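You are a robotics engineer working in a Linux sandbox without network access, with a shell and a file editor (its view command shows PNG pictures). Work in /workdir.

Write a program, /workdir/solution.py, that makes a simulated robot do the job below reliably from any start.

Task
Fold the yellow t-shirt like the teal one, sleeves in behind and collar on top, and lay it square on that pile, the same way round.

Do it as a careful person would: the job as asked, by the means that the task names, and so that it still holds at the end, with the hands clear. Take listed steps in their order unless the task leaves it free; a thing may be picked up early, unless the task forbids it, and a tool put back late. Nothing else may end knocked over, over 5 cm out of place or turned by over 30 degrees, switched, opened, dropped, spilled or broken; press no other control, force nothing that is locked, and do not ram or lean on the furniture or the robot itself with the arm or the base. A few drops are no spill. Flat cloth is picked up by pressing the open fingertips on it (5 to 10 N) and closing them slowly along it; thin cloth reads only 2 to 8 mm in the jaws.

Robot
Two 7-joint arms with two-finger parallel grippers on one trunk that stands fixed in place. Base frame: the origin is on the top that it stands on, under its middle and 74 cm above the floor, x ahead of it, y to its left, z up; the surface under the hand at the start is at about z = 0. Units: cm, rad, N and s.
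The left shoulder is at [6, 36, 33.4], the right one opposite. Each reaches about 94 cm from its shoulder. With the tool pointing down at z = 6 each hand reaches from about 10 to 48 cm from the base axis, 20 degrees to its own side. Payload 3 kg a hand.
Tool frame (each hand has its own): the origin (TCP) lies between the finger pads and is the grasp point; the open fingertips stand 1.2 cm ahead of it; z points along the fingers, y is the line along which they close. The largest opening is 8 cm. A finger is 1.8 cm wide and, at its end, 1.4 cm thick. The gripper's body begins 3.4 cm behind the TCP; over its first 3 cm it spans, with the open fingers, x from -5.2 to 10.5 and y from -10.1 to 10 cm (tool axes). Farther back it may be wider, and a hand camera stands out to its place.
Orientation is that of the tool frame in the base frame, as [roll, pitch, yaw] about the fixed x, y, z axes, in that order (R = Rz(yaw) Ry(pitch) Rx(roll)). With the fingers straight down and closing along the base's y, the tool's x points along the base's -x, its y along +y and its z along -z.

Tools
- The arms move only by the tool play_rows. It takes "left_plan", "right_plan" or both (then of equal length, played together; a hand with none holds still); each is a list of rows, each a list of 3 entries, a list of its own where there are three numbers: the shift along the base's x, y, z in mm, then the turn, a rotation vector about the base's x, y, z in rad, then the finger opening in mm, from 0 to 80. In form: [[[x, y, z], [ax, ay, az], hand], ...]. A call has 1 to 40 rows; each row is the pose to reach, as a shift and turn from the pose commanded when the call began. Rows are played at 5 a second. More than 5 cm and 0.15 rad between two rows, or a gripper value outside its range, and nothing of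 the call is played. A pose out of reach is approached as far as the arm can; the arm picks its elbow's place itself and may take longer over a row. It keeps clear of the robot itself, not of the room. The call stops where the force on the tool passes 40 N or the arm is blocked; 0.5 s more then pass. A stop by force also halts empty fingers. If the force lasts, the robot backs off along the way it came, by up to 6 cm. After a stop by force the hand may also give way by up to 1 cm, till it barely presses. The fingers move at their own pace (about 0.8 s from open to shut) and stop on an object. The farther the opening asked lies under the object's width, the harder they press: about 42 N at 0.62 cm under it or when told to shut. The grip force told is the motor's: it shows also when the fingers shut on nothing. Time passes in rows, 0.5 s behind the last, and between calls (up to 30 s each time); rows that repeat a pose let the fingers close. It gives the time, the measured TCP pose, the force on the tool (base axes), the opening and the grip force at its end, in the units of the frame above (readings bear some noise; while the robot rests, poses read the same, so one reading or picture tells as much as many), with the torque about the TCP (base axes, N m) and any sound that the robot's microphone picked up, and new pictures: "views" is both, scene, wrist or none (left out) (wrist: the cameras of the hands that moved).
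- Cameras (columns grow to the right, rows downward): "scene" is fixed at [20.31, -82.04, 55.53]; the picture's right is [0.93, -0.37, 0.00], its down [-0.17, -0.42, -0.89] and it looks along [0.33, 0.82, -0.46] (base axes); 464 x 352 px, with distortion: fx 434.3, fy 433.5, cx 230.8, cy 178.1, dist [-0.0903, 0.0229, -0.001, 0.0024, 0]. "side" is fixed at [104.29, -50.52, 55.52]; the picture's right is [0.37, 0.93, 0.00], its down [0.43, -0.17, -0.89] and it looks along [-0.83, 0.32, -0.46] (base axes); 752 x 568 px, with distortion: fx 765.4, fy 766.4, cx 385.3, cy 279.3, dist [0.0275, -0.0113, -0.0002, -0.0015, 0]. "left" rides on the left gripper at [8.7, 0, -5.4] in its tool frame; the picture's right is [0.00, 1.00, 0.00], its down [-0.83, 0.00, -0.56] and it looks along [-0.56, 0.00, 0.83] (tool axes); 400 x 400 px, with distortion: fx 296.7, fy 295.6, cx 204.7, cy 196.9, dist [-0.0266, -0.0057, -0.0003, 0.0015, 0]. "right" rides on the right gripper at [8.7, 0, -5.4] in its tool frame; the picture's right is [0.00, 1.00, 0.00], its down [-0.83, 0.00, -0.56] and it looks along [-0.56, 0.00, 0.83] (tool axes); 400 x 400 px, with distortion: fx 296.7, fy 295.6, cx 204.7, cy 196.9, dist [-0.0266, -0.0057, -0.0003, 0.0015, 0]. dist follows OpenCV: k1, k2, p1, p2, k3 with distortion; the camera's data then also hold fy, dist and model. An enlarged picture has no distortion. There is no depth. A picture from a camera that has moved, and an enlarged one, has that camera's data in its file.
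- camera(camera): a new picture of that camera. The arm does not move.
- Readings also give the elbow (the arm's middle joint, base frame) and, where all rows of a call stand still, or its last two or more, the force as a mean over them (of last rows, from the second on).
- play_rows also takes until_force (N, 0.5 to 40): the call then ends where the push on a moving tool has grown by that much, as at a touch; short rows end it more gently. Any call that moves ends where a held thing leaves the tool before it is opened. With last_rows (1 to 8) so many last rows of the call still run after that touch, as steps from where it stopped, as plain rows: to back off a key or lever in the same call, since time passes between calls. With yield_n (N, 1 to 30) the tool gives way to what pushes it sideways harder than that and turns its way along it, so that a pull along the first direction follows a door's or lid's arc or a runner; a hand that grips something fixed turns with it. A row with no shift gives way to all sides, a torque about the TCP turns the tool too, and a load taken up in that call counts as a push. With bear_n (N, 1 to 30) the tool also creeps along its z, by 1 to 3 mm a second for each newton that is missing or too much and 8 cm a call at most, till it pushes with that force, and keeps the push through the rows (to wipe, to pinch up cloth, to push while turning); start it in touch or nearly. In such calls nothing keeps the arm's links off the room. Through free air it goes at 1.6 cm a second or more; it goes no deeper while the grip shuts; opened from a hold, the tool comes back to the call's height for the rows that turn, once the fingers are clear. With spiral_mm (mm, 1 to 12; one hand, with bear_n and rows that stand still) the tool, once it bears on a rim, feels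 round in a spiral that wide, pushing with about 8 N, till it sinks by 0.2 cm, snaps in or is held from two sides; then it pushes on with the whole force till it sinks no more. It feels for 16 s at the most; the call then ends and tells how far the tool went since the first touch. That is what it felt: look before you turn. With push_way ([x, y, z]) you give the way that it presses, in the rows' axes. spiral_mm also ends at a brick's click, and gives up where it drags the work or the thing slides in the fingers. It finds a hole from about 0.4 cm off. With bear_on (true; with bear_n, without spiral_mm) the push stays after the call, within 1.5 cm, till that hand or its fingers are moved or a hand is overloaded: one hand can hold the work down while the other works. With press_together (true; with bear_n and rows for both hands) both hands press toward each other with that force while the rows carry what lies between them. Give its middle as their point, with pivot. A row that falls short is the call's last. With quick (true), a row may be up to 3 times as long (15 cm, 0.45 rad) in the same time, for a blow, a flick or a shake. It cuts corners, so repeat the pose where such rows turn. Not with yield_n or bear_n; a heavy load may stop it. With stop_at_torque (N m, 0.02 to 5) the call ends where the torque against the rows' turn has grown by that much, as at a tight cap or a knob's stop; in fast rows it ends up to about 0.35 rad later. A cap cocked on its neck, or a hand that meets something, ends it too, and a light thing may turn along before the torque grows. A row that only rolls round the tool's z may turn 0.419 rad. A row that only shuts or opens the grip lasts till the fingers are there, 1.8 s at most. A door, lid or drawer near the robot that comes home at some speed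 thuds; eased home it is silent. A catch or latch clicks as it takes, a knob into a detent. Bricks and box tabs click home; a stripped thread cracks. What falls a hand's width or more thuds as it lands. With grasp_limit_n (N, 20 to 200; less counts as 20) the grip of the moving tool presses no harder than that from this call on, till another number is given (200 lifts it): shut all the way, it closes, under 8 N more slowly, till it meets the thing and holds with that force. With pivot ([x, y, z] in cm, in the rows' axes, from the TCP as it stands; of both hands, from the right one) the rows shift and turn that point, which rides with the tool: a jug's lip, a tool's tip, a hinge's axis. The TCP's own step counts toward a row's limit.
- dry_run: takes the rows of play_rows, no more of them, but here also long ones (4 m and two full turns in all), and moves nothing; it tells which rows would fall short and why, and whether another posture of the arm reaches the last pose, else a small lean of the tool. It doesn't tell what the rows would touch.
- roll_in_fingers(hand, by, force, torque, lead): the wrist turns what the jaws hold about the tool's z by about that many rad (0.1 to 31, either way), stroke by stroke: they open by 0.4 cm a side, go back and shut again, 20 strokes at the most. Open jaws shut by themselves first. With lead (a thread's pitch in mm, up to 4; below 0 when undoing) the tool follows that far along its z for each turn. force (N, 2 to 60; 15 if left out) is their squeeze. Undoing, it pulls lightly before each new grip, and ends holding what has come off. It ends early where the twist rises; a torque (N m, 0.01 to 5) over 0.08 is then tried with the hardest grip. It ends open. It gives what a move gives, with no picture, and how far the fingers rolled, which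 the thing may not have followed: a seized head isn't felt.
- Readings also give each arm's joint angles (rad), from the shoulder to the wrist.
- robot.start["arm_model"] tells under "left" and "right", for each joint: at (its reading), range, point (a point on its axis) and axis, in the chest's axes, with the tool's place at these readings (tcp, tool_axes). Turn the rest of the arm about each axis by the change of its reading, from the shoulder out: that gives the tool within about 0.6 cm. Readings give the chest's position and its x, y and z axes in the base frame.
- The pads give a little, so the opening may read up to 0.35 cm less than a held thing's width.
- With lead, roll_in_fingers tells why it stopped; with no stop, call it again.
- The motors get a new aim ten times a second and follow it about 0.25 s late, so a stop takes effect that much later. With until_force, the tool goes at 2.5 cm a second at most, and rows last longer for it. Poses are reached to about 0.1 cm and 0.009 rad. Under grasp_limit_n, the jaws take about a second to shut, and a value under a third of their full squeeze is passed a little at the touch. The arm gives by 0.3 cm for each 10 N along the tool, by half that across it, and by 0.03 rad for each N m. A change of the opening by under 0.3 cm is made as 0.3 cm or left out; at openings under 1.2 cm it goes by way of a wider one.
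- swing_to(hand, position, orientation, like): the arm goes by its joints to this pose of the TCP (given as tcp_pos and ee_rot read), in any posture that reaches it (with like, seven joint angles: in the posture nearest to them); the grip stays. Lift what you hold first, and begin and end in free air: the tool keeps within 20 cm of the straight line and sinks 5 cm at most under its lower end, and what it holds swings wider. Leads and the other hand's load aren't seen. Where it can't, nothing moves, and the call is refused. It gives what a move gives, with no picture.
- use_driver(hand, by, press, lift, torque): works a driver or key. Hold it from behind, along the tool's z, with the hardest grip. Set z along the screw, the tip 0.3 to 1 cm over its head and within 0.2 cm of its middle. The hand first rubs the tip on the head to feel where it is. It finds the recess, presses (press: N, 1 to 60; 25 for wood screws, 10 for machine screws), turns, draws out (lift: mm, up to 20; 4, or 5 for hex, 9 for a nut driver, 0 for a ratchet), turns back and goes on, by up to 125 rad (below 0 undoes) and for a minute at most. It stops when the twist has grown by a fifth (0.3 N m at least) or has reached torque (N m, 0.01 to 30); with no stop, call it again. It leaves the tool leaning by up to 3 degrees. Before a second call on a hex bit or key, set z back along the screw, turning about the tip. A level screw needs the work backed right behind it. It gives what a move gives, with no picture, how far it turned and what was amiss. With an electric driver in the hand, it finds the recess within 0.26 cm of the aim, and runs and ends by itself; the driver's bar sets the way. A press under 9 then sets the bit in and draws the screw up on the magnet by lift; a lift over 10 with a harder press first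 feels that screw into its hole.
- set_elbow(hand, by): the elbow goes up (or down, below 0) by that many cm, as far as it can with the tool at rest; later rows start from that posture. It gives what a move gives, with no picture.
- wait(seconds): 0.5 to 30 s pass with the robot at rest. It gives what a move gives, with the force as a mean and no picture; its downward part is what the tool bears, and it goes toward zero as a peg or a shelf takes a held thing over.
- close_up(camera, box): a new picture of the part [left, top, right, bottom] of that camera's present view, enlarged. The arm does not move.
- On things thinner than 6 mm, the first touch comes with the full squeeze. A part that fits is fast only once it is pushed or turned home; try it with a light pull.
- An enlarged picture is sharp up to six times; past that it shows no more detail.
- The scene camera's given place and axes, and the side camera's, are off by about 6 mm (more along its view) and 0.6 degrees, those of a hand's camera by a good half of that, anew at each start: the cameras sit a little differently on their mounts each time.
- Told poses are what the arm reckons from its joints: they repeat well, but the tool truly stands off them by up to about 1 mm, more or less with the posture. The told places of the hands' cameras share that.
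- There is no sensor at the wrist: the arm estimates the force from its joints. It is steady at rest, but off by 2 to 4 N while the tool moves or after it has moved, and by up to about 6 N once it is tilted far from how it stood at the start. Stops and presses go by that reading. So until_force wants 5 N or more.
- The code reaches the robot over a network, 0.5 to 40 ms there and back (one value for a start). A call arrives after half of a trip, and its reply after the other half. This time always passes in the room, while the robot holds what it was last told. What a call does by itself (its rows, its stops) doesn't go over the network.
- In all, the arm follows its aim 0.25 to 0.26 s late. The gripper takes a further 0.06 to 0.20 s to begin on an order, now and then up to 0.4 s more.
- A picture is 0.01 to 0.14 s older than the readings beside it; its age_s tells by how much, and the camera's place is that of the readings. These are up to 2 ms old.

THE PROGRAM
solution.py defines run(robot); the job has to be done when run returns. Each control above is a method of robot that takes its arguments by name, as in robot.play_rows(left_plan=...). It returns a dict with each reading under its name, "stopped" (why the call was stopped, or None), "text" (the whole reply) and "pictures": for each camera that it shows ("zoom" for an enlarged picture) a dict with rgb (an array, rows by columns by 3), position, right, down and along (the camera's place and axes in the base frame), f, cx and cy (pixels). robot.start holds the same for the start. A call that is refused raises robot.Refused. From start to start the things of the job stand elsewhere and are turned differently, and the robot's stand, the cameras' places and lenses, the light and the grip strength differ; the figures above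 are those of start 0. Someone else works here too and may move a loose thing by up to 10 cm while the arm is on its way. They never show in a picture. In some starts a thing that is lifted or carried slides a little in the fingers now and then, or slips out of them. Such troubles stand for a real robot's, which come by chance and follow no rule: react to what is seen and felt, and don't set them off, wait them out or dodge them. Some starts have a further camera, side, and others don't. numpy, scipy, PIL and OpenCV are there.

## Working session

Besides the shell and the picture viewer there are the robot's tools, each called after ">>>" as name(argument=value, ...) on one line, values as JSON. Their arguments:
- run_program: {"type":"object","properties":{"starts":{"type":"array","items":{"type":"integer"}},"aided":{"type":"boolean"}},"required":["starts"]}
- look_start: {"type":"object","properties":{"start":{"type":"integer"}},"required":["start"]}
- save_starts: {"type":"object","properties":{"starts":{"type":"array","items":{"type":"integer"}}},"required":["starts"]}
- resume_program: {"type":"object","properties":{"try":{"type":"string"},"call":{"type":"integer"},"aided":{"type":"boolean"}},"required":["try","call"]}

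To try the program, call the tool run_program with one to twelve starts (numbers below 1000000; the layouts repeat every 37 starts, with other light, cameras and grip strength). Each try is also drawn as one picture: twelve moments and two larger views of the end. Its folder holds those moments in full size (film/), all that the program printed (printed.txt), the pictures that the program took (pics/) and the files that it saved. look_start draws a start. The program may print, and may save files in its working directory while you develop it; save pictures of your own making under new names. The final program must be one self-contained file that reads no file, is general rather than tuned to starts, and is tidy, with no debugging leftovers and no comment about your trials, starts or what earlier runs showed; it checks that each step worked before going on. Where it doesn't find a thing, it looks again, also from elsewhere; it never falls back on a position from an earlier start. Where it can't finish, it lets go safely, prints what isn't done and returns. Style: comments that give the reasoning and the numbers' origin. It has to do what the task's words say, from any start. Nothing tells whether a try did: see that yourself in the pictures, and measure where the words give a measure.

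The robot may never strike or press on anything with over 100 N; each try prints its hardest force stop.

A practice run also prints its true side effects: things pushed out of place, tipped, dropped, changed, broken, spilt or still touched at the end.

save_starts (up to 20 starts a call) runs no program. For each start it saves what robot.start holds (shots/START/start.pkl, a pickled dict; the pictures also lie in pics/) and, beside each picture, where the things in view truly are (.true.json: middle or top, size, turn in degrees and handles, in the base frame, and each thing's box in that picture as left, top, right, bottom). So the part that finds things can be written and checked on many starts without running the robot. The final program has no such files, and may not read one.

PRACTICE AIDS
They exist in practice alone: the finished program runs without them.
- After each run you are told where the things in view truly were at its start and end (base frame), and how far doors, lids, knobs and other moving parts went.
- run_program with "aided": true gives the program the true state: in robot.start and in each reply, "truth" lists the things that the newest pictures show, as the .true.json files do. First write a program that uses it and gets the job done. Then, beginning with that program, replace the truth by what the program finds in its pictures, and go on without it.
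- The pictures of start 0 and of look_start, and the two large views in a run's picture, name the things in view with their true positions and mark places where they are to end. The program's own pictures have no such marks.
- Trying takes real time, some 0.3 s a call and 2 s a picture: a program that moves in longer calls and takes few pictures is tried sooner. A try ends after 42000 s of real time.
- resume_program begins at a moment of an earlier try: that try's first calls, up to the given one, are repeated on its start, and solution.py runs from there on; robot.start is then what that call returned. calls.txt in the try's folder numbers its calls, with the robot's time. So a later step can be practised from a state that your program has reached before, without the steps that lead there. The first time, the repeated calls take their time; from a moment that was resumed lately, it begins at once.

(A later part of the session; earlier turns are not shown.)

```bash
cd /workdir && cat dev/a_core.py dev/log.py dev/b_arms.py dev/c_plan.py
```

```text
import collections
import itertools
import re

import cv2
import numpy as np
from scipy import ndimage, optimize
from scipy.spatial.transform import Rotation

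HANDS = ('left', 'right')
OTHER = {'left': 'right', 'right': 'left'}
SIDE = {'left': 1, 'right': -1}
BASE = {'left': np.array([6.0, 36.0]), 'right': np.array([6.0, -36.0])}
CAMERA_AT = np.array([8.7, 0.0, -5.4])
CAMERA_SLANT = 0.594


def unit(angle):
    return np.stack([np.cos(angle), np.sin(angle)], -1)


def bearing(v):
    return np.arctan2(v[..., 1], v[..., 0])


def wrap(angle):
    return (angle + np.pi) % (2 * np.pi) - np.pi


def length(v):
    return np.linalg.norm(v, axis=-1)


def direction(v):
    return v / (length(v)[..., None] + 1e-9)


def project(pic, points):
    d = points - np.asarray(pic['position'])
    depth = d @ np.asarray(pic['along'])
    ahead = depth > 1
    depth = np.where(ahead, depth, 1)
    x, y = d @ np.asarray(pic['right']) / depth, d @ np.asarray(pic['down']) / depth
    r2 = x * x + y * y
    k1, k2, p1, p2, k3 = pic.get('dist', np.zeros(5))
    radial = 1 + r2 * (k1 + r2 * (k2 + r2 * k3))
    u = pic['f'] * (x * radial + 2 * p1 * x * y + p2 * (r2 + 2 * x * x)) + pic['cx']
    v = pic.get('fy', pic['f']) * (y * radial + p1 * (r2 + 2 * y * y) + 2 * p2 * x * y) + pic['cy']
    good = ahead & (r2 < 1.5)
    return np.where(good, u, -99).astype(np.float32), np.where(good, v, -99).astype(np.float32)


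def hsv(rgb):
    return cv2.split(cv2.cvtColor(cv2.GaussianBlur(rgb, (0, 0), 0.8).astype(np.float32) / 255, cv2.COLOR_RGB2HSV))


def is_yellow(rgb):
    h, s, v = hsv(rgb)
    return (h > 33) & (h < 66) & (s > 0.48) & (v > 0.08)


def is_teal(rgb):
    h, s, v = hsv(rgb)
    return (h > 164) & (h < 200) & (s > 0.33) & (v > 0.12)


def is_table(rgb):
    h, s, v = hsv(rgb)
    return (h > 62) & (h < 152) & (s > 0.1) & (s < 0.5) & (v > 0.1)


class Grid:
    def __init__(self, centre, half, step):
        self.step = step
        self.origin = np.asarray(centre[:2], float) - half
        self.n = int(2 * half / step)
        self.xy = self.origin + step * np.moveaxis(np.indices((self.n, self.n)), 0, -1)

    def sample(self, pic, image, z, outside=0):
        u, v = project(pic, np.dstack([self.xy, np.full((self.n, self.n), z)]))
        return cv2.remap(image.astype(np.float32), u, v, cv2.INTER_LINEAR, borderValue=outside)

    def read(self, field, xy):
        index = np.moveaxis((xy - self.origin) / self.step, -1, 0)
        return ndimage.map_coordinates(field, index.reshape(2, -1), order=1, mode='nearest').reshape(xy.shape[:-1])


def largest(mask):
    labels, count = ndimage.label(mask)
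    if not count:
        return mask
    return labels == 1 + np.argmax(np.bincount(labels.ravel())[1:])


def find_table(pics):
    grid = Grid((25, 0), 95, 1.0)
    score = np.zeros((grid.n, grid.n))
    for pic in pics:
        rgb = pic['rgb']
        top = is_table(rgb) | is_yellow(rgb) | is_teal(rgb)
        h, s, v = hsv(rgb)
        vote = np.where(top, 1.0, np.where((s > 0.1) & (h < 45), -1.0, -0.3))
        score += grid.sample(pic, vote, 0.0)
    score = np.clip(score, -1, 1)
    seen = score != 0
    xy, score = grid.xy[seen], score[seen]
    best = (-np.inf,)
    for angle in np.radians(np.arange(0, 90)):
        ways = unit(angle + np.arange(4) * np.pi / 2)
        along = np.rint(xy @ ways.T).astype(int)
        edges = np.full(4, 30)
        for k in list(range(4)) * 3:
            inside = (np.delete(along, k, 1) <= np.delete(edges, k)).all(1)
            gain = np.cumsum(np.bincount(along[inside, k].clip(0), score[inside]))
            edges[k] = np.argmax(gain)
        if gain.max() > best[0]:
            best = (gain.max(), ways, edges.astype(float))
    return best[1], best[2]


import os, time, json
class Log:
    def __init__(s): s.f=open('log.txt','a'); s.t0=time.time(); s.n=0
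    def __call__(s,*a): print(*[np.round(x,2).tolist() if isinstance(x,(np.ndarray,float,np.floating)) else x for x in a],file=s.f,flush=True)
    def call(s,arms,last,count,opt):
        l=arms.reading; s.n+=1
        o=[f"m{s.n} t={l['time_s']:.1f} real={time.time()-s.t0:.0f} rows={count}"]
        for h,p in last.items():
            e=length(arms.now(h)[:3]-p[:3])
            o.append(f"{h[0]}:{np.round(arms.now(h)[:6],1).tolist()} F{l[h+'_force']} w{l[h+'_width']}"+(f' ERR{e:.1f}' if e>0.6 else '')+f" e{length(links(h,arms.now(h))[0][5]-l[h+'_elbow']):.0f}")
        s(*o,opt or '', l['stopped'] or '')
        for line in l['text'].split('\n'):
            if line and not any(line.startswith(k) for k in ('time_s','left_','right_','chest','left joints','right joints','stopped','stops so far')): s('     |',line[:300])
    def truth(s,rep,tag=''):
        s(tag,'PICS',sorted(f[:3] for f in os.listdir('pics'))[-1] if os.path.isdir('pics') else '')
        for t in rep.get('truth',[]):
            if 'yellow' in t['name']: s(tag,'TRUTH',t['own_corners'],'neck',t['neck'],'open',t['lies_open'],'top',t['top_z'],'corners',t['corners'])
            elif 'teal' in t['name']: s(tag,'TEAL',t['centre'],t.get('yaw'))
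    def shot(s,arms,tag,*cameras):
        for c in cameras:
            try: rep=arms.robot.camera(camera=c)
            except arms.robot.Refused: pass
        s.truth(rep,tag)
LOG=Log()
START=int(os.getcwd().split('start')[-1].split('_')[0]) if 'start' in os.getcwd() else -1


def pose(xy, z, yaw, lean=(0, 0), grip=0):
    return np.array([xy[0], xy[1], z, yaw, lean[0], lean[1], grip], float)


def changed(p, z=None, grip=None):
    p = np.array(p, float)
    p[2] = p[2] if z is None else z
    p[6] = p[6] if grip is None else grip
    return p


def attitude(p):
    tip = np.stack([p[..., 5], -p[..., 4], 0 * p[..., 4]], -1)
    return Rotation.from_rotvec(tip) * Rotation.from_euler('z', p[..., 3]) * Rotation.from_euler('y', np.pi)


def shifted(p, by):
    return p + np.pad(by, (0, 7 - len(by)))


def backed(p, by, grip=None):
    return changed(shifted(p, attitude(p).apply([0, 0, -by])), grip=grip)


def middle_yaw(hand, xy):
    return bearing(xy[..., :2] - BASE[hand]) - SIDE[hand] * 0.785


def camera_pose(at, target, yaw=None):
    d = np.append(target, 0) - at
    yaw = bearing(d) if yaw is None else yaw
    p = pose(at, at[2], yaw, direction(d[:2]) * np.arctan2(length(d[:2]), -d[2]) - CAMERA_SLANT * unit(yaw), 80)
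    return shifted(p, -attitude(p).apply(CAMERA_AT))


class Arms:
    def __init__(self, robot):
        self.robot = robot
        self.reading = robot.start
        self.grip = {h: 10 * min(self.width(h), 8.0) for h in HANDS}

    def width(self, hand):
        return self.reading[hand + '_width']

    def now(self, hand):
        place = np.array(self.reading[hand + '_tcp_pos'])
        turn = Rotation.from_euler('xyz', self.reading[hand + '_ee_rot'])
        z = turn.apply([0, 0, 1])
        lean = direction(z[:2]) * np.arctan2(length(z[:2]), -z[2])
        x = (Rotation.from_rotvec([-lean[1], lean[0], 0]) * turn).apply([-1, 0, 0])
        middle = middle_yaw(hand, place)
        return pose(place, place[2], middle + wrap(bearing(x) - middle), lean, self.grip[hand])

    def steps(self, stops):
        at = {h: self.now(h) for h in HANDS if any(h in stop for stop in stops)}
        steps, ends = [], []
        for stop in stops:
            goal = {h: stop.get(h, at[h]) for h in at}
            count = max(max(5 * length(goal[h][:3] - at[h][:3]) / stop.get('speed', 23), length(goal[h][3:6] - at[h][3:6]) / 0.13) for h in at)
            for t in np.linspace(0, 1, 1 + max(1, int(np.ceil(count - 1e-6))))[1:]:
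                steps.append({h: changed(at[h] + t * (goal[h] - at[h]), grip=goal[h][6]) for h in at})
            at = goal
            ends.append(len(steps) - 1)
        return steps, ends

    def plans(self, steps):
        plans = {}
        for hand in steps[0]:
            start, path = self.now(hand), np.array([step[hand] for step in steps])
            turns = (attitude(path) * attitude(start).inv()).as_rotvec()
            for before, turn in zip(turns, turns[1:]):
                other_way = turn - 2 * np.pi * direction(turn)
                if length(other_way - before) < length(turn - before):
                    turn[:] = other_way
            plans[hand + '_plan'] = [[(10 * (p - start)[:3]).tolist(), turn.tolist(), float(p[6])] for p, turn in zip(path, turns)]
        return plans

    def move(self, *stops, views='none', **options):
        steps, misses = self.steps(stops)[0], 0
        while steps:
            turned = [max(length(step[h][3:6] - steps[0][h][3:6]) for h in step) for step in steps[:40]]
            count = int(np.argmax(np.append(turned, 9) > 2.5))
            self.reading = self.robot.play_rows(**self.plans(steps[:count]), views=views if count == len(steps) else 'none', **options)
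            short = re.search(r'as far as the arm can: row (\d+)', self.reading['text'])
            done = int(short[1]) if short else count
            last, steps = steps[done - 1], steps[done:]
            self.grip.update({h: p[6] for h, p in last.items()})
            LOG.call(self, last, done, options)
            misses += bool(short)
            if self.reading['stopped'] or misses > 3 or short and max(length(self.now(h)[:3] - p[:3]) for h, p in last.items()) > 3:
                return False
            if short and steps:
                steps = self.steps(steps)[0]
        return True

    def first_miss(self, stops):
        steps, ends = self.steps(stops)
        keep = np.union1d(ends, np.linspace(0, len(steps) - 1, 40 - len(stops)).round().astype(int))
        try:
            text = self.robot.dry_run(**self.plans([steps[i] for i in keep]))['text']
        except self.robot.Refused as why:
            LOG('   refused', why)
            return list(steps[0]), len(stops) - 1
        misses = sorted((int(row), hand) for hand, row in re.findall(r'(left|right) hand would fall short: row (\d+)', text))
        if not misses:
            return None
        row, hand = misses[0]
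        LOG('   dry', hand, 'stop', int(np.searchsorted(ends, keep[row - 1])), 'of', len(stops), steps[keep[row - 1]][hand][:6].round(1), re.findall(r'\(row \d+: ([^;]*; [^;]*)', text)[:1])
        return [hand], int(np.searchsorted(ends, keep[row - 1]))

    def swing(self, hand, p):
        if length(p[:3] - self.now(hand)[:3]) < 0.5 and length(p[3:6] - self.now(hand)[3:6]) < 0.03:
            return True
        try:
            self.reading = self.robot.swing_to(hand=hand, position=p[:3].tolist(), orientation=attitude(p).as_euler('xyz').tolist(), like=posture(hand, p))
        except self.robot.Refused as why:
            LOG('   swing refused', hand, p[:6].round(1), why)
            return False
        LOG.call(self, {hand: p}, 'swing', '')
        return not self.reading['stopped']

    def picture(self, camera):
        reply = self.robot.camera(camera=camera)
        LOG.last = reply
        return reply['pictures'][camera]


RADII = np.array([9, 8, 8, 7, 6.5, 6.5, 6, 6, 7, 7, 6, 5, 4, 5.3, 4, 3, 2.5], np.float32)
BODY = np.array([(x, y, -3.4) for x in (-3.2, 3.2) for y in (-10, -5, 0, 5, 10)] + [(10.5, 0, -4)])
TWISTS = (0, -0.5, 0.5, -1.0, 1.0, -1.57, 1.57)
PINCH_LEANS = ((0, 0), (0.25, 0), (-0.3, 0), (-0.55, 0), (-0.3, -0.12))
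AIR_LEANS = ((0, 0), (0, 0.3), (0, -0.3), (0, -0.55), (-0.3, 0))
PARKED = {h: np.array([pose(BASE[h] + 32 * unit(SIDE[h] * out), 42, SIDE[h] * (out - 0.8), grip=80) for out in (0.3, 0.9, 1.4)]) for h in HANDS}
PILE_HALF = np.array([11.45, 9.45])
PILE_TOP = 4.2


def tool_axes(p):
    return attitude(p.reshape(-1, 7)).as_matrix().reshape(*p.shape[:-1], 3, 3)


def links(hand, p):
    x, y, z = np.moveaxis(tool_axes(p), -1, 0)
    tcp, shoulder = p[..., :3], np.append(BASE[hand], 33.4)
    flange = tcp - 20.7 * z
    out = direction((flange - shoulder) * [1, 1, 0])
    wrist = flange - 8.8 * direction(out - z * (out * z).sum(-1, keepdims=True))
    span, way = length(wrist - shoulder)[..., None], direction(wrist - shoulder)
    along = (32.66 ** 2 - 39.28 ** 2 + span ** 2) / (2 * span)
    up = [0, 0, 1] * (way * out).sum(-1, keepdims=True) - out * way[..., 2:]
    elbow = shoulder + along * way + np.sqrt((32.66 ** 2 - along ** 2).clip(0)) * direction(up)
    spheres = ([shoulder * [1, 1, t] + 0 * tcp for t in (0.25, 0.6, 1)]
               + [shoulder + t * (elbow - shoulder) for t in (0.33, 0.67, 1)]
               + [elbow + t * (wrist - elbow) for t in (0.25, 0.5, 0.75, 1)]
               + [flange, flange + 8 * z] + [tcp - 7 * z + t * y for t in (-6.5, 0, 6.5)] + [tcp - 6 * z + 8 * x, tcp - z])
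    return np.stack(spheres, -2).astype(np.float32), span[..., 0]


def posture(hand, p):
    shoulder, elbow, wrist = links(hand, p)[0][[2, 5, 9]]
    out = bearing(wrist - shoulder)
    upper, fore = (np.arctan2(link[:2] @ unit(out), link[2]) for link in (elbow - shoulder, wrist - elbow))
    joints = [-SIDE[hand] * out, upper - 0.255, 0, fore - upper + 0.467, 0, np.pi - 0.212 - fore - p[4:6] @ unit(out), SIDE[hand] * (p[3] - out)]
    return [float(q) for q in joints]


def gaps(a, b, first=0):
    return (length(a[..., first:, None, :] - b[..., None, first:, :]) - RADII[first:, None] - RADII[first:]).min((-1, -2))


def worry(margin):
    return np.exp(-np.maximum(margin, -8) / 1.2)


class Room:
    def __init__(self, ways, edges, pile):
        self.ways, self.edges, self.pile = ways, edges, pile

    def inside_edge(self, xy):
        return (self.edges - xy @ self.ways.T).min(-1)

    def off_pile(self, xy):
        beyond = abs(self.pile.local(xy[..., :2])) - PILE_HALF[::-1]
        return length(beyond.clip(0)) + beyond.max(-1).clip(max=0)

    def off_robot(self, xy):
        return np.minimum.reduce([length(xy) - 5.5] + [length(xy - BASE[h]) - 9 for h in HANDS])

    def free(self, xy):
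        return np.minimum.reduce([self.inside_edge(xy), self.off_pile(xy), self.off_robot(xy)])

    def footing(self, xy):
        return np.maximum(self.free(xy), -self.off_pile(xy) - 1)

    def height(self, xy):
        return PILE_TOP * np.clip(0.75 - self.off_pile(xy) / 2, 0, 1)

    def spot(self, xy):
        return np.append(xy, 1.5 + PILE_TOP * (self.off_pile(xy) < 0))

    def over_pile(self, track):
        lift = PILE_TOP * np.clip(2.5 - self.off_pile(track) / 2, 0, 1) * (track[:, 2] < 12)
        return track + np.outer(lift, [0, 0, 1])

    def headroom(self, poses):
        body = poses[..., None, :3] + BODY @ np.swapaxes(tool_axes(poses), -1, -2)
        return np.minimum(body[..., 2] - 0.5, np.maximum(body[..., 2] - PILE_TOP, self.off_pile(body) - 0.5)).min(-1)

    def arm_cost(self, hand, poses):
        spheres, span = links(hand, poses)
        margins = [span - 21, 72 - span, 10 * (2.86 - abs(poses[..., 3] - middle_yaw(hand, poses))),
                   (length(spheres[..., :2]) - RADII).min(-1) - 1.5,
                   (length(spheres[..., 10:, None, :] - spheres[..., None, :3, :]) - RADII[10:, None] - RADII[:3]).min((-1, -2)) + 0.5,
                   3 * self.headroom(poses)]
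        return spheres, worry(np.array(margins)).sum(0)


def choices(hand, track, twists, first_leans, leans):
    yaw = np.unwrap(track[:, 3])[:, None] + twists
    yaw -= 2 * np.pi * np.rint((yaw - middle_yaw(hand, track)[:, None]).mean(0) / (2 * np.pi))
    leans = np.array([first_leans] + [leans] * (len(track) - 1))[:, None]
    poses = np.zeros((*yaw.shape, leans.shape[2], 7))
    poses[..., :3], poses[..., 3] = track[:, None, None, :3], yaw[..., None]
    poses[..., 4:6] = unit(poses[..., 3]) * leans[..., :1] + direction(poses[..., :2] - BASE[hand]) * leans[..., 1:]
    poses[..., :2] -= 1.2 * poses[..., 4:6]
    return poses


class Plan:
    def __init__(self, room, tracks, pinching=HANDS, cost=0.0, note=None, twists=TWISTS, twist_cost=0.15, leans=None):
        self.moving, self.pinching, self.extra, self.note = list(tracks), list(pinching), cost, note
        self.poses, self.costs, spheres = {}, {}, {}
        for h in HANDS:
            if h in tracks:
                air = leans or AIR_LEANS
                self.poses[h] = choices(h, np.asarray(tracks[h], float), twists, leans or (PINCH_LEANS if h in pinching else air), air)
                liking = twist_cost * np.abs(twists)[:, None] + 0.2 * length(self.poses[h][..., 4:6])
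            else:
                self.poses[h], liking = PARKED[h][None, :, None], 0.02 * np.arange(3)[:, None]
            spheres[h], cost = room.arm_cost(h, self.poses[h])
            if h in tracks and h in pinching:
                above = self.poses[h][0].copy()
                above[..., :3] -= 12 * tool_axes(above)[..., 2]
                cost[0] = np.maximum(cost[0], room.arm_cost(h, above)[1])
            self.costs[h] = cost + liking
        a, b = (spheres[h].reshape(len(spheres[h]), -1, 3) for h in HANDS)
        apart = np.sqrt(abs((a * a).sum(-1)[:, :, None] + (b * b).sum(-1)[:, None] - 2 * a @ b.transpose(0, 2, 1)))
        apart = apart.reshape(-1, *spheres['left'].shape[1:4], *spheres['right'].shape[1:4])
        self.meeting = worry(((apart - RADII[:, None, None, None]).min(3) - RADII).min(-1))
        self.choose()

    def choose(self):
        total = self.meeting + self.costs['left'][..., None, None] + self.costs['right'][:, None, None]
        each = total.min((2, 4))
        overall = (each.mean(0) + each.max(0)) / 2
        twists = np.unravel_index(overall.argmin(), overall.shape)
        self.cost, self.stops = self.extra + overall.min(), []
        for k, table in enumerate(total[:, twists[0], :, twists[1]]):
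            leans = np.unravel_index(table.argmin(), table.shape)
            self.stops.append({h: self.poses[h][k % len(self.poses[h]), twist, lean] for h, twist, lean in zip(HANDS, twists, leans)})

    def shun(self, hand, poses):
        for p, weight in zip(poses, (0.8, 0.25)):
            d = self.poses[hand] - p
            self.costs[hand] += weight * np.exp(-(length(d[..., :3]) / 3.5) ** 2 - (d[..., 3] / 0.5) ** 2 - (length(d[..., 4:6]) / 0.2) ** 2)
        self.choose()


def reach_cost(hand, points):
    xy = points[..., :2]
    radius = length(xy - BASE[hand])
    farthest = 10 + np.sqrt(72 ** 2 - (points[..., 2] - 12.7) ** 2)
    return worry(radius - 19) + worry(farthest - radius) + worry(length(xy) - 14) + worry(length(xy - BASE[OTHER[hand]]) - 20)
```

```bash
cd /workdir && cat dev/d_shirt.py dev/e_see.py
```

```text
FOLD = 9.45
HALF_OUTLINE = np.array([(0, -1.3), (3, -1.1), (4.3, -0.7), (5.15, -0.15), (6.3, -1), (13.8, -4), (19.5, -7.2), (25.1, -11.4),
                         (19.9, -19.1), (16.3, -18), (16.3, -43), (0, -43)])
SHOULDER = np.array([FOLD, -3.6])
CUFF = np.array([23.2, -11.7])
HEM_CORNER = np.array([15.0, -41.7])
HEM_FOLD = np.array([FOLD, -41.6])


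class Frame:
    def __init__(self, origin, angle, sign=1):
        self.origin, self.angle, self.sign = np.asarray(origin, float), angle, sign
        self.axes = np.array([sign * unit(angle - np.pi / 2), unit(angle)])

    def __call__(self, points):
        points = np.array(points, float)
        points[..., :2] = self.origin + points[..., :2] @ self.axes
        return points

    def local(self, xy):
        return (xy - self.origin) @ self.axes.T


def patch(xs, ys):
    return np.array([(x, y) for x in xs for y in ys], float)


def mirrored(half):
    return np.vstack([half, half[::-1] * [-1, 1]])


def along_edges(polygon, step=0.5):
    walked = np.r_[0, np.cumsum(length(np.diff(polygon, axis=0)))]
    return np.stack([np.interp(np.linspace(0, walked[-1], int(walked[-1] / step) + 2), walked, c) for c in polygon.T], -1)


def facing(first, a, b):
    a, b = np.broadcast_arrays(np.asarray(a, float), np.asarray(b, float))
    way = bearing(b - a)
    return {first: np.c_[a, way], OTHER[first]: np.c_[b, way + np.pi]}


def swept(a, b):
    ends = along_edges(np.c_[np.broadcast_arrays(a[:, :2], b[:, :2])], 7)
    return np.linspace(ends[:, :2], ends[:, 2:], 7).reshape(-1, 2)


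def side_tracks(drag, points=(SHOULDER, HEM_FOLD)):
    tracks = []
    for x, y in points:
        flap = max(x - FOLD, 0)
        tracks.append(np.array([(x - 34 - drag, y, 40), (x - 15 - drag / 2, y, 18), (x - 5, y, 6.5), (x - 0.3 * flap, y, 2.9 + 0.3 * flap),
                                (x - flap, y, 2.8 + 0.62 * flap), (x - 2 * flap, y, 2.7)]))
    if all(x <= FOLD + 0.01 for x, _ in points):
        tracks = [np.delete(track, [3, 4], 0) for track in tracks]
    return tracks


def arc(start, end, z, end_z):
    start, end = np.asarray(start, float), np.asarray(end, float)
    radius = max(length(end - start) / 2, 2)
    return np.array([(*(start + t * (end - start)), z + t * (end_z - z) + up * radius)
                     for t, up in ((0, 0), (0.17, 0.55), (0.5, 0.85), (0.83, 0.52), (1, 0))])


def pile_hand(room):
    return min(HANDS, key=lambda h: length(room.pile.origin - BASE[h]))


def transfer_plans(room, packet, grip=-10.0, hang=20.7, drag=3, last_z=2.8):
    hand, plans = pile_hand(room), []
    lift = packet([(0, grip, 1.5), (0, grip + 3, 13), (0, grip + 10, 31)])
    lay = room.pile([(0, grip + y, PILE_TOP + z) for y, z in ((hang + drag + 3, hang + 5), (0.5 * (hang + drag), 0.5 * hang + 1.5), (4, 6), (0, last_z))])
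    for turn in wrap(room.pile.angle + np.pi - packet.angle) + 2 * np.pi * np.array([-1, 0, 1]):
        way = [np.append(lift[-1] + t * (lay[0] - lift[-1]), packet.angle + t * turn) for t in (0.33, 0.67)]
        track = np.vstack([np.c_[lift, [packet.angle] * 3], way, np.c_[lay, [packet.angle + turn] * 4]])
        for tilts, cost in (([0], 0), ([-0.2], 0.2), ([0.2], 0.2), ([-0.35], 0.35), ([-0.5], 0.5), ([0, -0.3, -0.5], 1.2)):
            if abs(turn) < 5.5:
                plans.append(Plan(room, {hand: track}, [hand], cost + 0.05 * abs(turn), (turn, tilts), (np.pi / 2, -np.pi / 2), 0, [(t, 0) for t in tilts]))
    return plans


class Lay:
    def __init__(self, a, b, bare, pinches, loose, later=(), either=(), cost=0.0, signs=(1, -1), drag=0):
        self.a, self.b = np.array(a, float), np.array(b, float)
        self.bare, self.pinches, self.loose, self.later, self.either = bare, np.array(pinches, float), loose, later, either
        self.cost, self.signs, self.drag = cost, signs, drag


def cone_lay():
    hand = (0, 37, 22)
    return Lay([(0, 4, 51), hand, hand], [(0, -12, 75), (0, -3, 1.5), (0, 6, 1.5)], patch((-3, 3), (-3, 7)), [(0, 2)], patch((-6, 6), (15, 30)), signs=(1,))


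def wide_lay(drag, short):
    rows = np.array([(0, short - 32 - drag, 37), (0, short - 15 - drag / 2, 18), (0, min(short - 4, -1), 6 + max(short - 3, 0)), (0, 0, 2.6)])
    a, b = rows + [23, 0, 0], rows - [23, 0, 0]
    shoulder = (4, short - 26, 1.5)
    top = np.array([(17, -21), (10, -27), (4, -28), (-13, -30), (-14, -21)]) + [0, short]
    return Lay(a, b, np.array([b[-1, :2], (-17, -6)]), [shoulder[:2], b[-1, :2]], np.vstack([top, patch((-8, 8), [-12])]), [([shoulder], b[-1:])],
               cost=0.06 * (14 - drag) + 0.07 * short)


def side_lay(drag):
    far = np.array([CUFF, HEM_CORNER, SHOULDER, HEM_FOLD]) * [-1, 1]
    flap = [arc(p, (-2 * FOLD - p[0], p[1]), 1.5, 3)[::2] for p in far[:2]]
    page = [[(*p, 1.5)] for p in far[2:]]
    half = [arc((x, -41.4), (x, -4.6), 1.5, 4)[::2] for x in (7.5, -7.5)]
    return Lay(*side_tracks(drag), patch((-FOLD, 0, FOLD), np.linspace(-43, 0, 9)), far, patch([-16.3], np.linspace(-43, -5, 6)),
               [flap, page], [half], 0.08 * (14 - drag), drag=drag)


LAYS = dict(cone=[cone_lay()], wide=[wide_lay(drag, short) for drag in (4, 9, 14) for short in (0, 8)], side=[side_lay(drag) for drag in (4, 9, 14)])


def find_sites(room, lays, count):
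    spots = patch(np.arange(8, 66, 2.0), np.arange(-44, 45, 2.0))
    spots = spots[room.free(spots) > 1]
    found = {h: [] for h in HANDS}
    for lay, angle in itertools.product(lays, np.radians(np.arange(0, 360, 10))):
        for sign in lay.signs:
            turned = Frame((0, 0), angle, sign)
            origins = spots - turned(lay.bare.mean(0))
            cost = lay.cost + worry(room.free(origins[:, None] + turned(lay.bare)).min(1) - 0.5)
            origins, cost = np.c_[origins, 0 * cost][cost < 5, None], cost[cost < 5]
            if not len(cost):
                continue
            at = lambda points: origins[..., :2] + turned(points)
            cost += (worry(room.footing(at(lay.pinches)) - 1.5).clip(max=3) + 0.6 * (room.off_pile(at(lay.pinches)) < 0)).sum(1)
            cost += 1.5 * (1 - np.clip(room.free(at(lay.loose)) / 4 + 0.5, 0, 1)).mean(1)
            cost += worry(room.off_robot(at(swept(lay.a, lay.b))).min(1) - 1)
            ends = at([lay.a[-1, :2], lay.b[-1, :2]])
            cost += worry(room.inside_edge(ends).min(1) / 2 + 2) + worry(room.off_pile(ends).min(1) - 3).clip(max=1.5)
            for hand in HANDS:
                if direction(turned(lay.a[-1] - lay.b[-1])[:2])[1] * SIDE[hand] < -0.45:
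                    continue
                reach = lambda h, a, b: (reach_cost(h, origins + turned(a)) + reach_cost(OTHER[h], origins + turned(b))).max(1) / 2
                total = cost + sum(reach(hand, a, b) for a, b in [(lay.a, lay.b), *lay.later])
                total += sum(np.minimum(reach('left', a, b), reach('right', a, b)) for a, b in lay.either)
                found[hand] += [(total[i], cost[i], Frame(origins[i, 0, :2], angle, sign), lay) for i in np.argsort(total)[:3:2]]
    sites = {}
    for hand in HANDS:
        rated = []
        for _, cost, frame, lay in sorted(found[hand], key=lambda f: f[0])[:count]:
            arms = lambda h, a, b, pinching=HANDS: Plan(room, facing(h, frame(a), frame(b)), pinching, twists=TWISTS[:5]).cost
            cost += sum(arms(hand, a, b) for a, b in lay.later) + sum(min(arms(h, a, b) for h in HANDS) for a, b in lay.either)
            if lay.either:
                cost += min(plan.cost for plan in transfer_plans(room, Frame(frame([0, -PILE_HALF[0]]), frame.angle)))
            rated.append(Site(cost + arms(hand, lay.a, lay.b, ()), cost, frame, lay))
        sites[hand] = sorted(rated, key=lambda site: site.total)
    return sites


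Site = collections.namedtuple('Site', 'total cost frame lay')


def is_red(rgb):
    h, s, v = hsv(rgb)
    return ((h < 16) | (h > 345)) & (s > 0.55) & (v > 0.1)


def is_shirt(rgb):
    h, s, v = hsv(rgb)
    return is_yellow(rgb) | ((h < 16) | (h > 345) | ((h > 85) & (h < 150))) & (s > 0.5) & (v > 0.1)


def unhidden(pic):
    v, u = np.indices(pic['rgb'].shape[:2])
    return ((v - pic['cy']) / pic['f'] < 0.24) | (abs(u - pic['cx']) / pic['f'] < 0.3)


def signed_distance(mask):
    return np.where(mask, ndimage.distance_transform_edt(mask) - 0.5, 0.5 - ndimage.distance_transform_edt(~mask))


class Shape:
    def __init__(self, pics, centre, z, test=is_shirt):
        self.grid = grid = Grid(centre, 45, 0.25)
        self.pics, self.z = pics, z(grid.xy) if callable(z) else np.full((grid.n, grid.n), z)
        depths = []
        for pic in pics:
            vote = grid.sample(pic, np.where(test(pic['rgb']), 1, -1) * unhidden(pic), self.z)
            seen = abs(vote) > 1e-3
            if (vote > 0).any():
                nearest = ndimage.distance_transform_edt(~seen, return_distances=False, return_indices=True)
                blob = ndimage.binary_fill_holes(ndimage.binary_opening(vote[tuple(nearest)] > 0, iterations=2))
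                depths.append(np.where(ndimage.binary_closing(seen), signed_distance(blob) * grid.step, np.nan))
        low, high = (how.reduce(depths + [np.full_like(self.z, np.nan)]) for how in (np.fmin, np.fmax))
        both = np.nan_to_num(low + np.minimum(high - low, 0.8) / 2, nan=-1)
        self.mask = ndimage.binary_fill_holes(largest(ndimage.gaussian_filter(both, 1) > 0))
        self.points = grid.xy[self.mask]
        self.area = len(self.points) * grid.step ** 2
        self.depth = signed_distance(self.mask) * grid.step
        self.red = grid.xy[self.mask & (sum(grid.sample(p, is_red(p['rgb']), self.z) for p in pics) > 0.5)]
        self.outline = np.zeros((0, 2))
        if self.area:
            ring = max(cv2.findContours(self.mask.astype(np.uint8), cv2.RETR_EXTERNAL, cv2.CHAIN_APPROX_NONE)[0], key=len)
            ring = ndimage.gaussian_filter1d(grid.origin + grid.step * ring[:, 0, ::-1], 1.0, axis=0, mode='wrap')
            self.outline = along_edges(ring if cv2.contourArea(ring.astype(np.float32), True) > 0 else ring[::-1], 0.25)

    def inside(self, xy):
        return self.grid.read(self.depth, np.asarray(xy, float))

    def raised(self, xy):
        return np.concatenate([xy, self.grid.read(self.z, xy)[..., None]], -1)

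    def extent(self, frame, axis, ats, way):
        local = frame.local(self.points)
        return np.array([way * (way * local[abs(local[:, 1 - axis] - at) < 0.4, axis]).max(initial=-99) for at in ats])

    def tip(self, near, way, reach, room, inset=1.15):
        points = self.grid.xy[(self.depth > inset) & (length(self.grid.xy - near) < reach)]
        points = points[room.footing(points) > 1]
        return points[np.argmax(points @ way)] if len(points) else None

    def still_at(self, pic, spot):
        near = Grid(spot, 7, 0.5)
        rows = np.indices(pic['rgb'].shape[:2])[0]
        vote = near.sample(pic, np.where(is_shirt(pic['rgb']), 1, -1) * ((rows - pic['cy']) / pic['f'] < 0.22), self.raised(near.xy)[..., 2])
        depth = self.inside(near.xy)
        gone, come = (((sign * depth > 1.5) & (sign * vote < -0.5)).mean() for sign in (1, -1))
        LOG('   still', gone, come)
        return gone < 0.1 and come < 0.25

    def lobes(self):
        core = self.depth > min(4.5, 0.8 * self.depth.max())
        beyond, nearest = ndimage.distance_transform_edt(~core, return_indices=True)
        beyond = beyond * self.grid.step * (self.depth > 1.1)
        found = []
        for _ in range(6):
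            index = np.unravel_index(beyond.argmax(), beyond.shape)
            spot = self.grid.xy[index]
            found.append((beyond[index], spot, bearing(self.grid.xy[tuple(nearest[:, index[0], index[1]])] - spot)))
            beyond[length(self.grid.xy - spot) < 6] = 0
        return found

    def corners(self):
        ring, found = self.outline, []
        arm = np.arange(6, 45)
        for i in range(len(ring)):
            lines = []
            for part in (ring[(i + arm) % len(ring)], ring[(i - arm) % len(ring)]):
                middle = part.mean(0)
                spread, axes = np.linalg.eigh(np.cov((part - middle).T))
                lines.append((middle, axes[:, 1] * np.sign(axes[:, 1] @ (middle - ring[i])), np.sqrt(abs(spread[0]))))
            (p, u, rough_u), (q, v, rough_v) = lines
            angle = np.arccos(np.clip(u @ v, -1, 1))
            if not 0.95 < angle < 2.0 or self.inside(ring[i] + 3 * (u + v)) < 1:
                continue
            apex = p + u * np.linalg.solve(np.c_[u, -v], q - p)[0]
            found.append(Corner(rough_u + rough_v + 0.3 * length(apex - ring[i]) + 0.6 * abs(angle - 1.5), apex, (u, v)))
        best = []
        for corner in sorted(found, key=lambda c: c.flaw):
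            if all(length(corner.apex - other.apex) > 6 for other in best):
                best.append(corner)
        return best


Corner = collections.namedtuple('Corner', 'flaw apex edges')
PILE_OUTLINE = along_edges(mirrored(np.array([(0, 10.3), (3, 10.5), (5, 11.1), (6.6, 9.9), (8.7, 9.1), (9.2, 8), (9, -2), (8.7, -9), (7.7, -10.7), (0, -11.4)])))
OUTLINE = along_edges(mirrored(HALF_OUTLINE), 0.6)
FLAT_SIDE = OUTLINE[OUTLINE[:, 0] > -6.5]
TOP_EDGE = FLAT_SIDE[(FLAT_SIDE[:, 1] > -8) | (FLAT_SIDE[:, 0] > 19)]
COLLAR = OUTLINE[(abs(OUTLINE[:, 0]) < 8.3) & (OUTLINE[:, 1] > -5)]
NECKLINE = along_edges(np.array([(-2, -6.8), (0, -7.2), (2, -6.8), (3.7, -5.7), (5, -4)]), 0.3)


def misfit(misses):
    return float(np.sqrt(np.mean(np.minimum(np.square(misses), 1.44))))


def fit(shape, points, frame):
    def misses(p):
        depth = shape.inside(Frame(p[:2], p[2] / 20, frame.sign)(points))
        return depth - np.clip(np.median(depth), -0.7, 0.7)
    found = optimize.least_squares(misses, [*frame.origin, 20 * frame.angle], loss='cauchy', f_scale=0.6, max_nfev=40)
    return misfit(found.fun), Frame(found.x[:2], found.x[2] / 20, frame.sign)


def find_folded(shape):
    middle, _, degrees = cv2.minAreaRect(shape.outline.astype(np.float32))
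    return sorted((fit(shape, PILE_OUTLINE, Frame(middle, np.radians(degrees + 90 * k))) for k in range(4)), key=lambda f: f[0])


def find_pile(pics, near):
    shape = Shape(pics, near, PILE_TOP - 0.4, is_teal)
    return find_folded(shape)[0] if shape.area > 300 else (np.inf, None)


def find_tops(shape):
    ring, found = shape.outline, []
    cuff, collar = HALF_OUTLINE[7], HALF_OUTLINE[3]
    for sign in (1, -1):
        other = np.roll(ring, -93 * sign, 0)
        angles = np.pi / 2 + bearing(other - ring) - bearing((collar - cuff) * [sign, 1])
        frames = [Frame(p - Frame((0, 0), a, sign)((cuff + collar) / 2), a, sign) for p, a in zip((ring + other)[::2] / 2, angles[::2])]
        rough = np.minimum(abs(shape.inside([f(TOP_EDGE) for f in frames])), 2.5).mean(1)
        minima = np.flatnonzero(rough == ndimage.minimum_filter1d(rough, 11, mode='wrap'))
        for i in minima[np.argsort(rough[minima])[:3]]:
            flaw, frame = fit(shape, TOP_EDGE, frames[i])
            collar_flaw, own = fit(shape, COLLAR, frame)
            if flaw < 0.37:
                found.append((flaw, frame))
            elif flaw < 0.56 and collar_flaw < 0.23 and length(own.origin - frame.origin) < 2:
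                found.append((flaw, own))
    return sorted(found, key=lambda f: f[0])


def neckline_contrast(shape, frame):
    normal = direction(np.gradient(NECKLINE, axis=0)) @ [[0, 1], [-1, 0]]
    shifts = patch(np.arange(-1.2, 1.3, 0.2), np.arange(-1, 1.1, 0.2))[:, None]
    best = 0
    for pic in shape.pics:
        light = np.log(cv2.GaussianBlur(pic['rgb'].astype(np.float32).sum(-1), (0, 0), 0.6) + 1)
        outer, seam, inner = (cv2.remap(light, *project(pic, shape.raised(frame(NECKLINE + shifts + d * normal))), cv2.INTER_LINEAR) for d in (-0.55, 0, 0.55))
        dark = ndimage.uniform_filter1d(np.minimum(outer, inner) - seam, 5, axis=1)
        best = max(best, np.percentile(dark, 30, axis=1).max())
    return best
```

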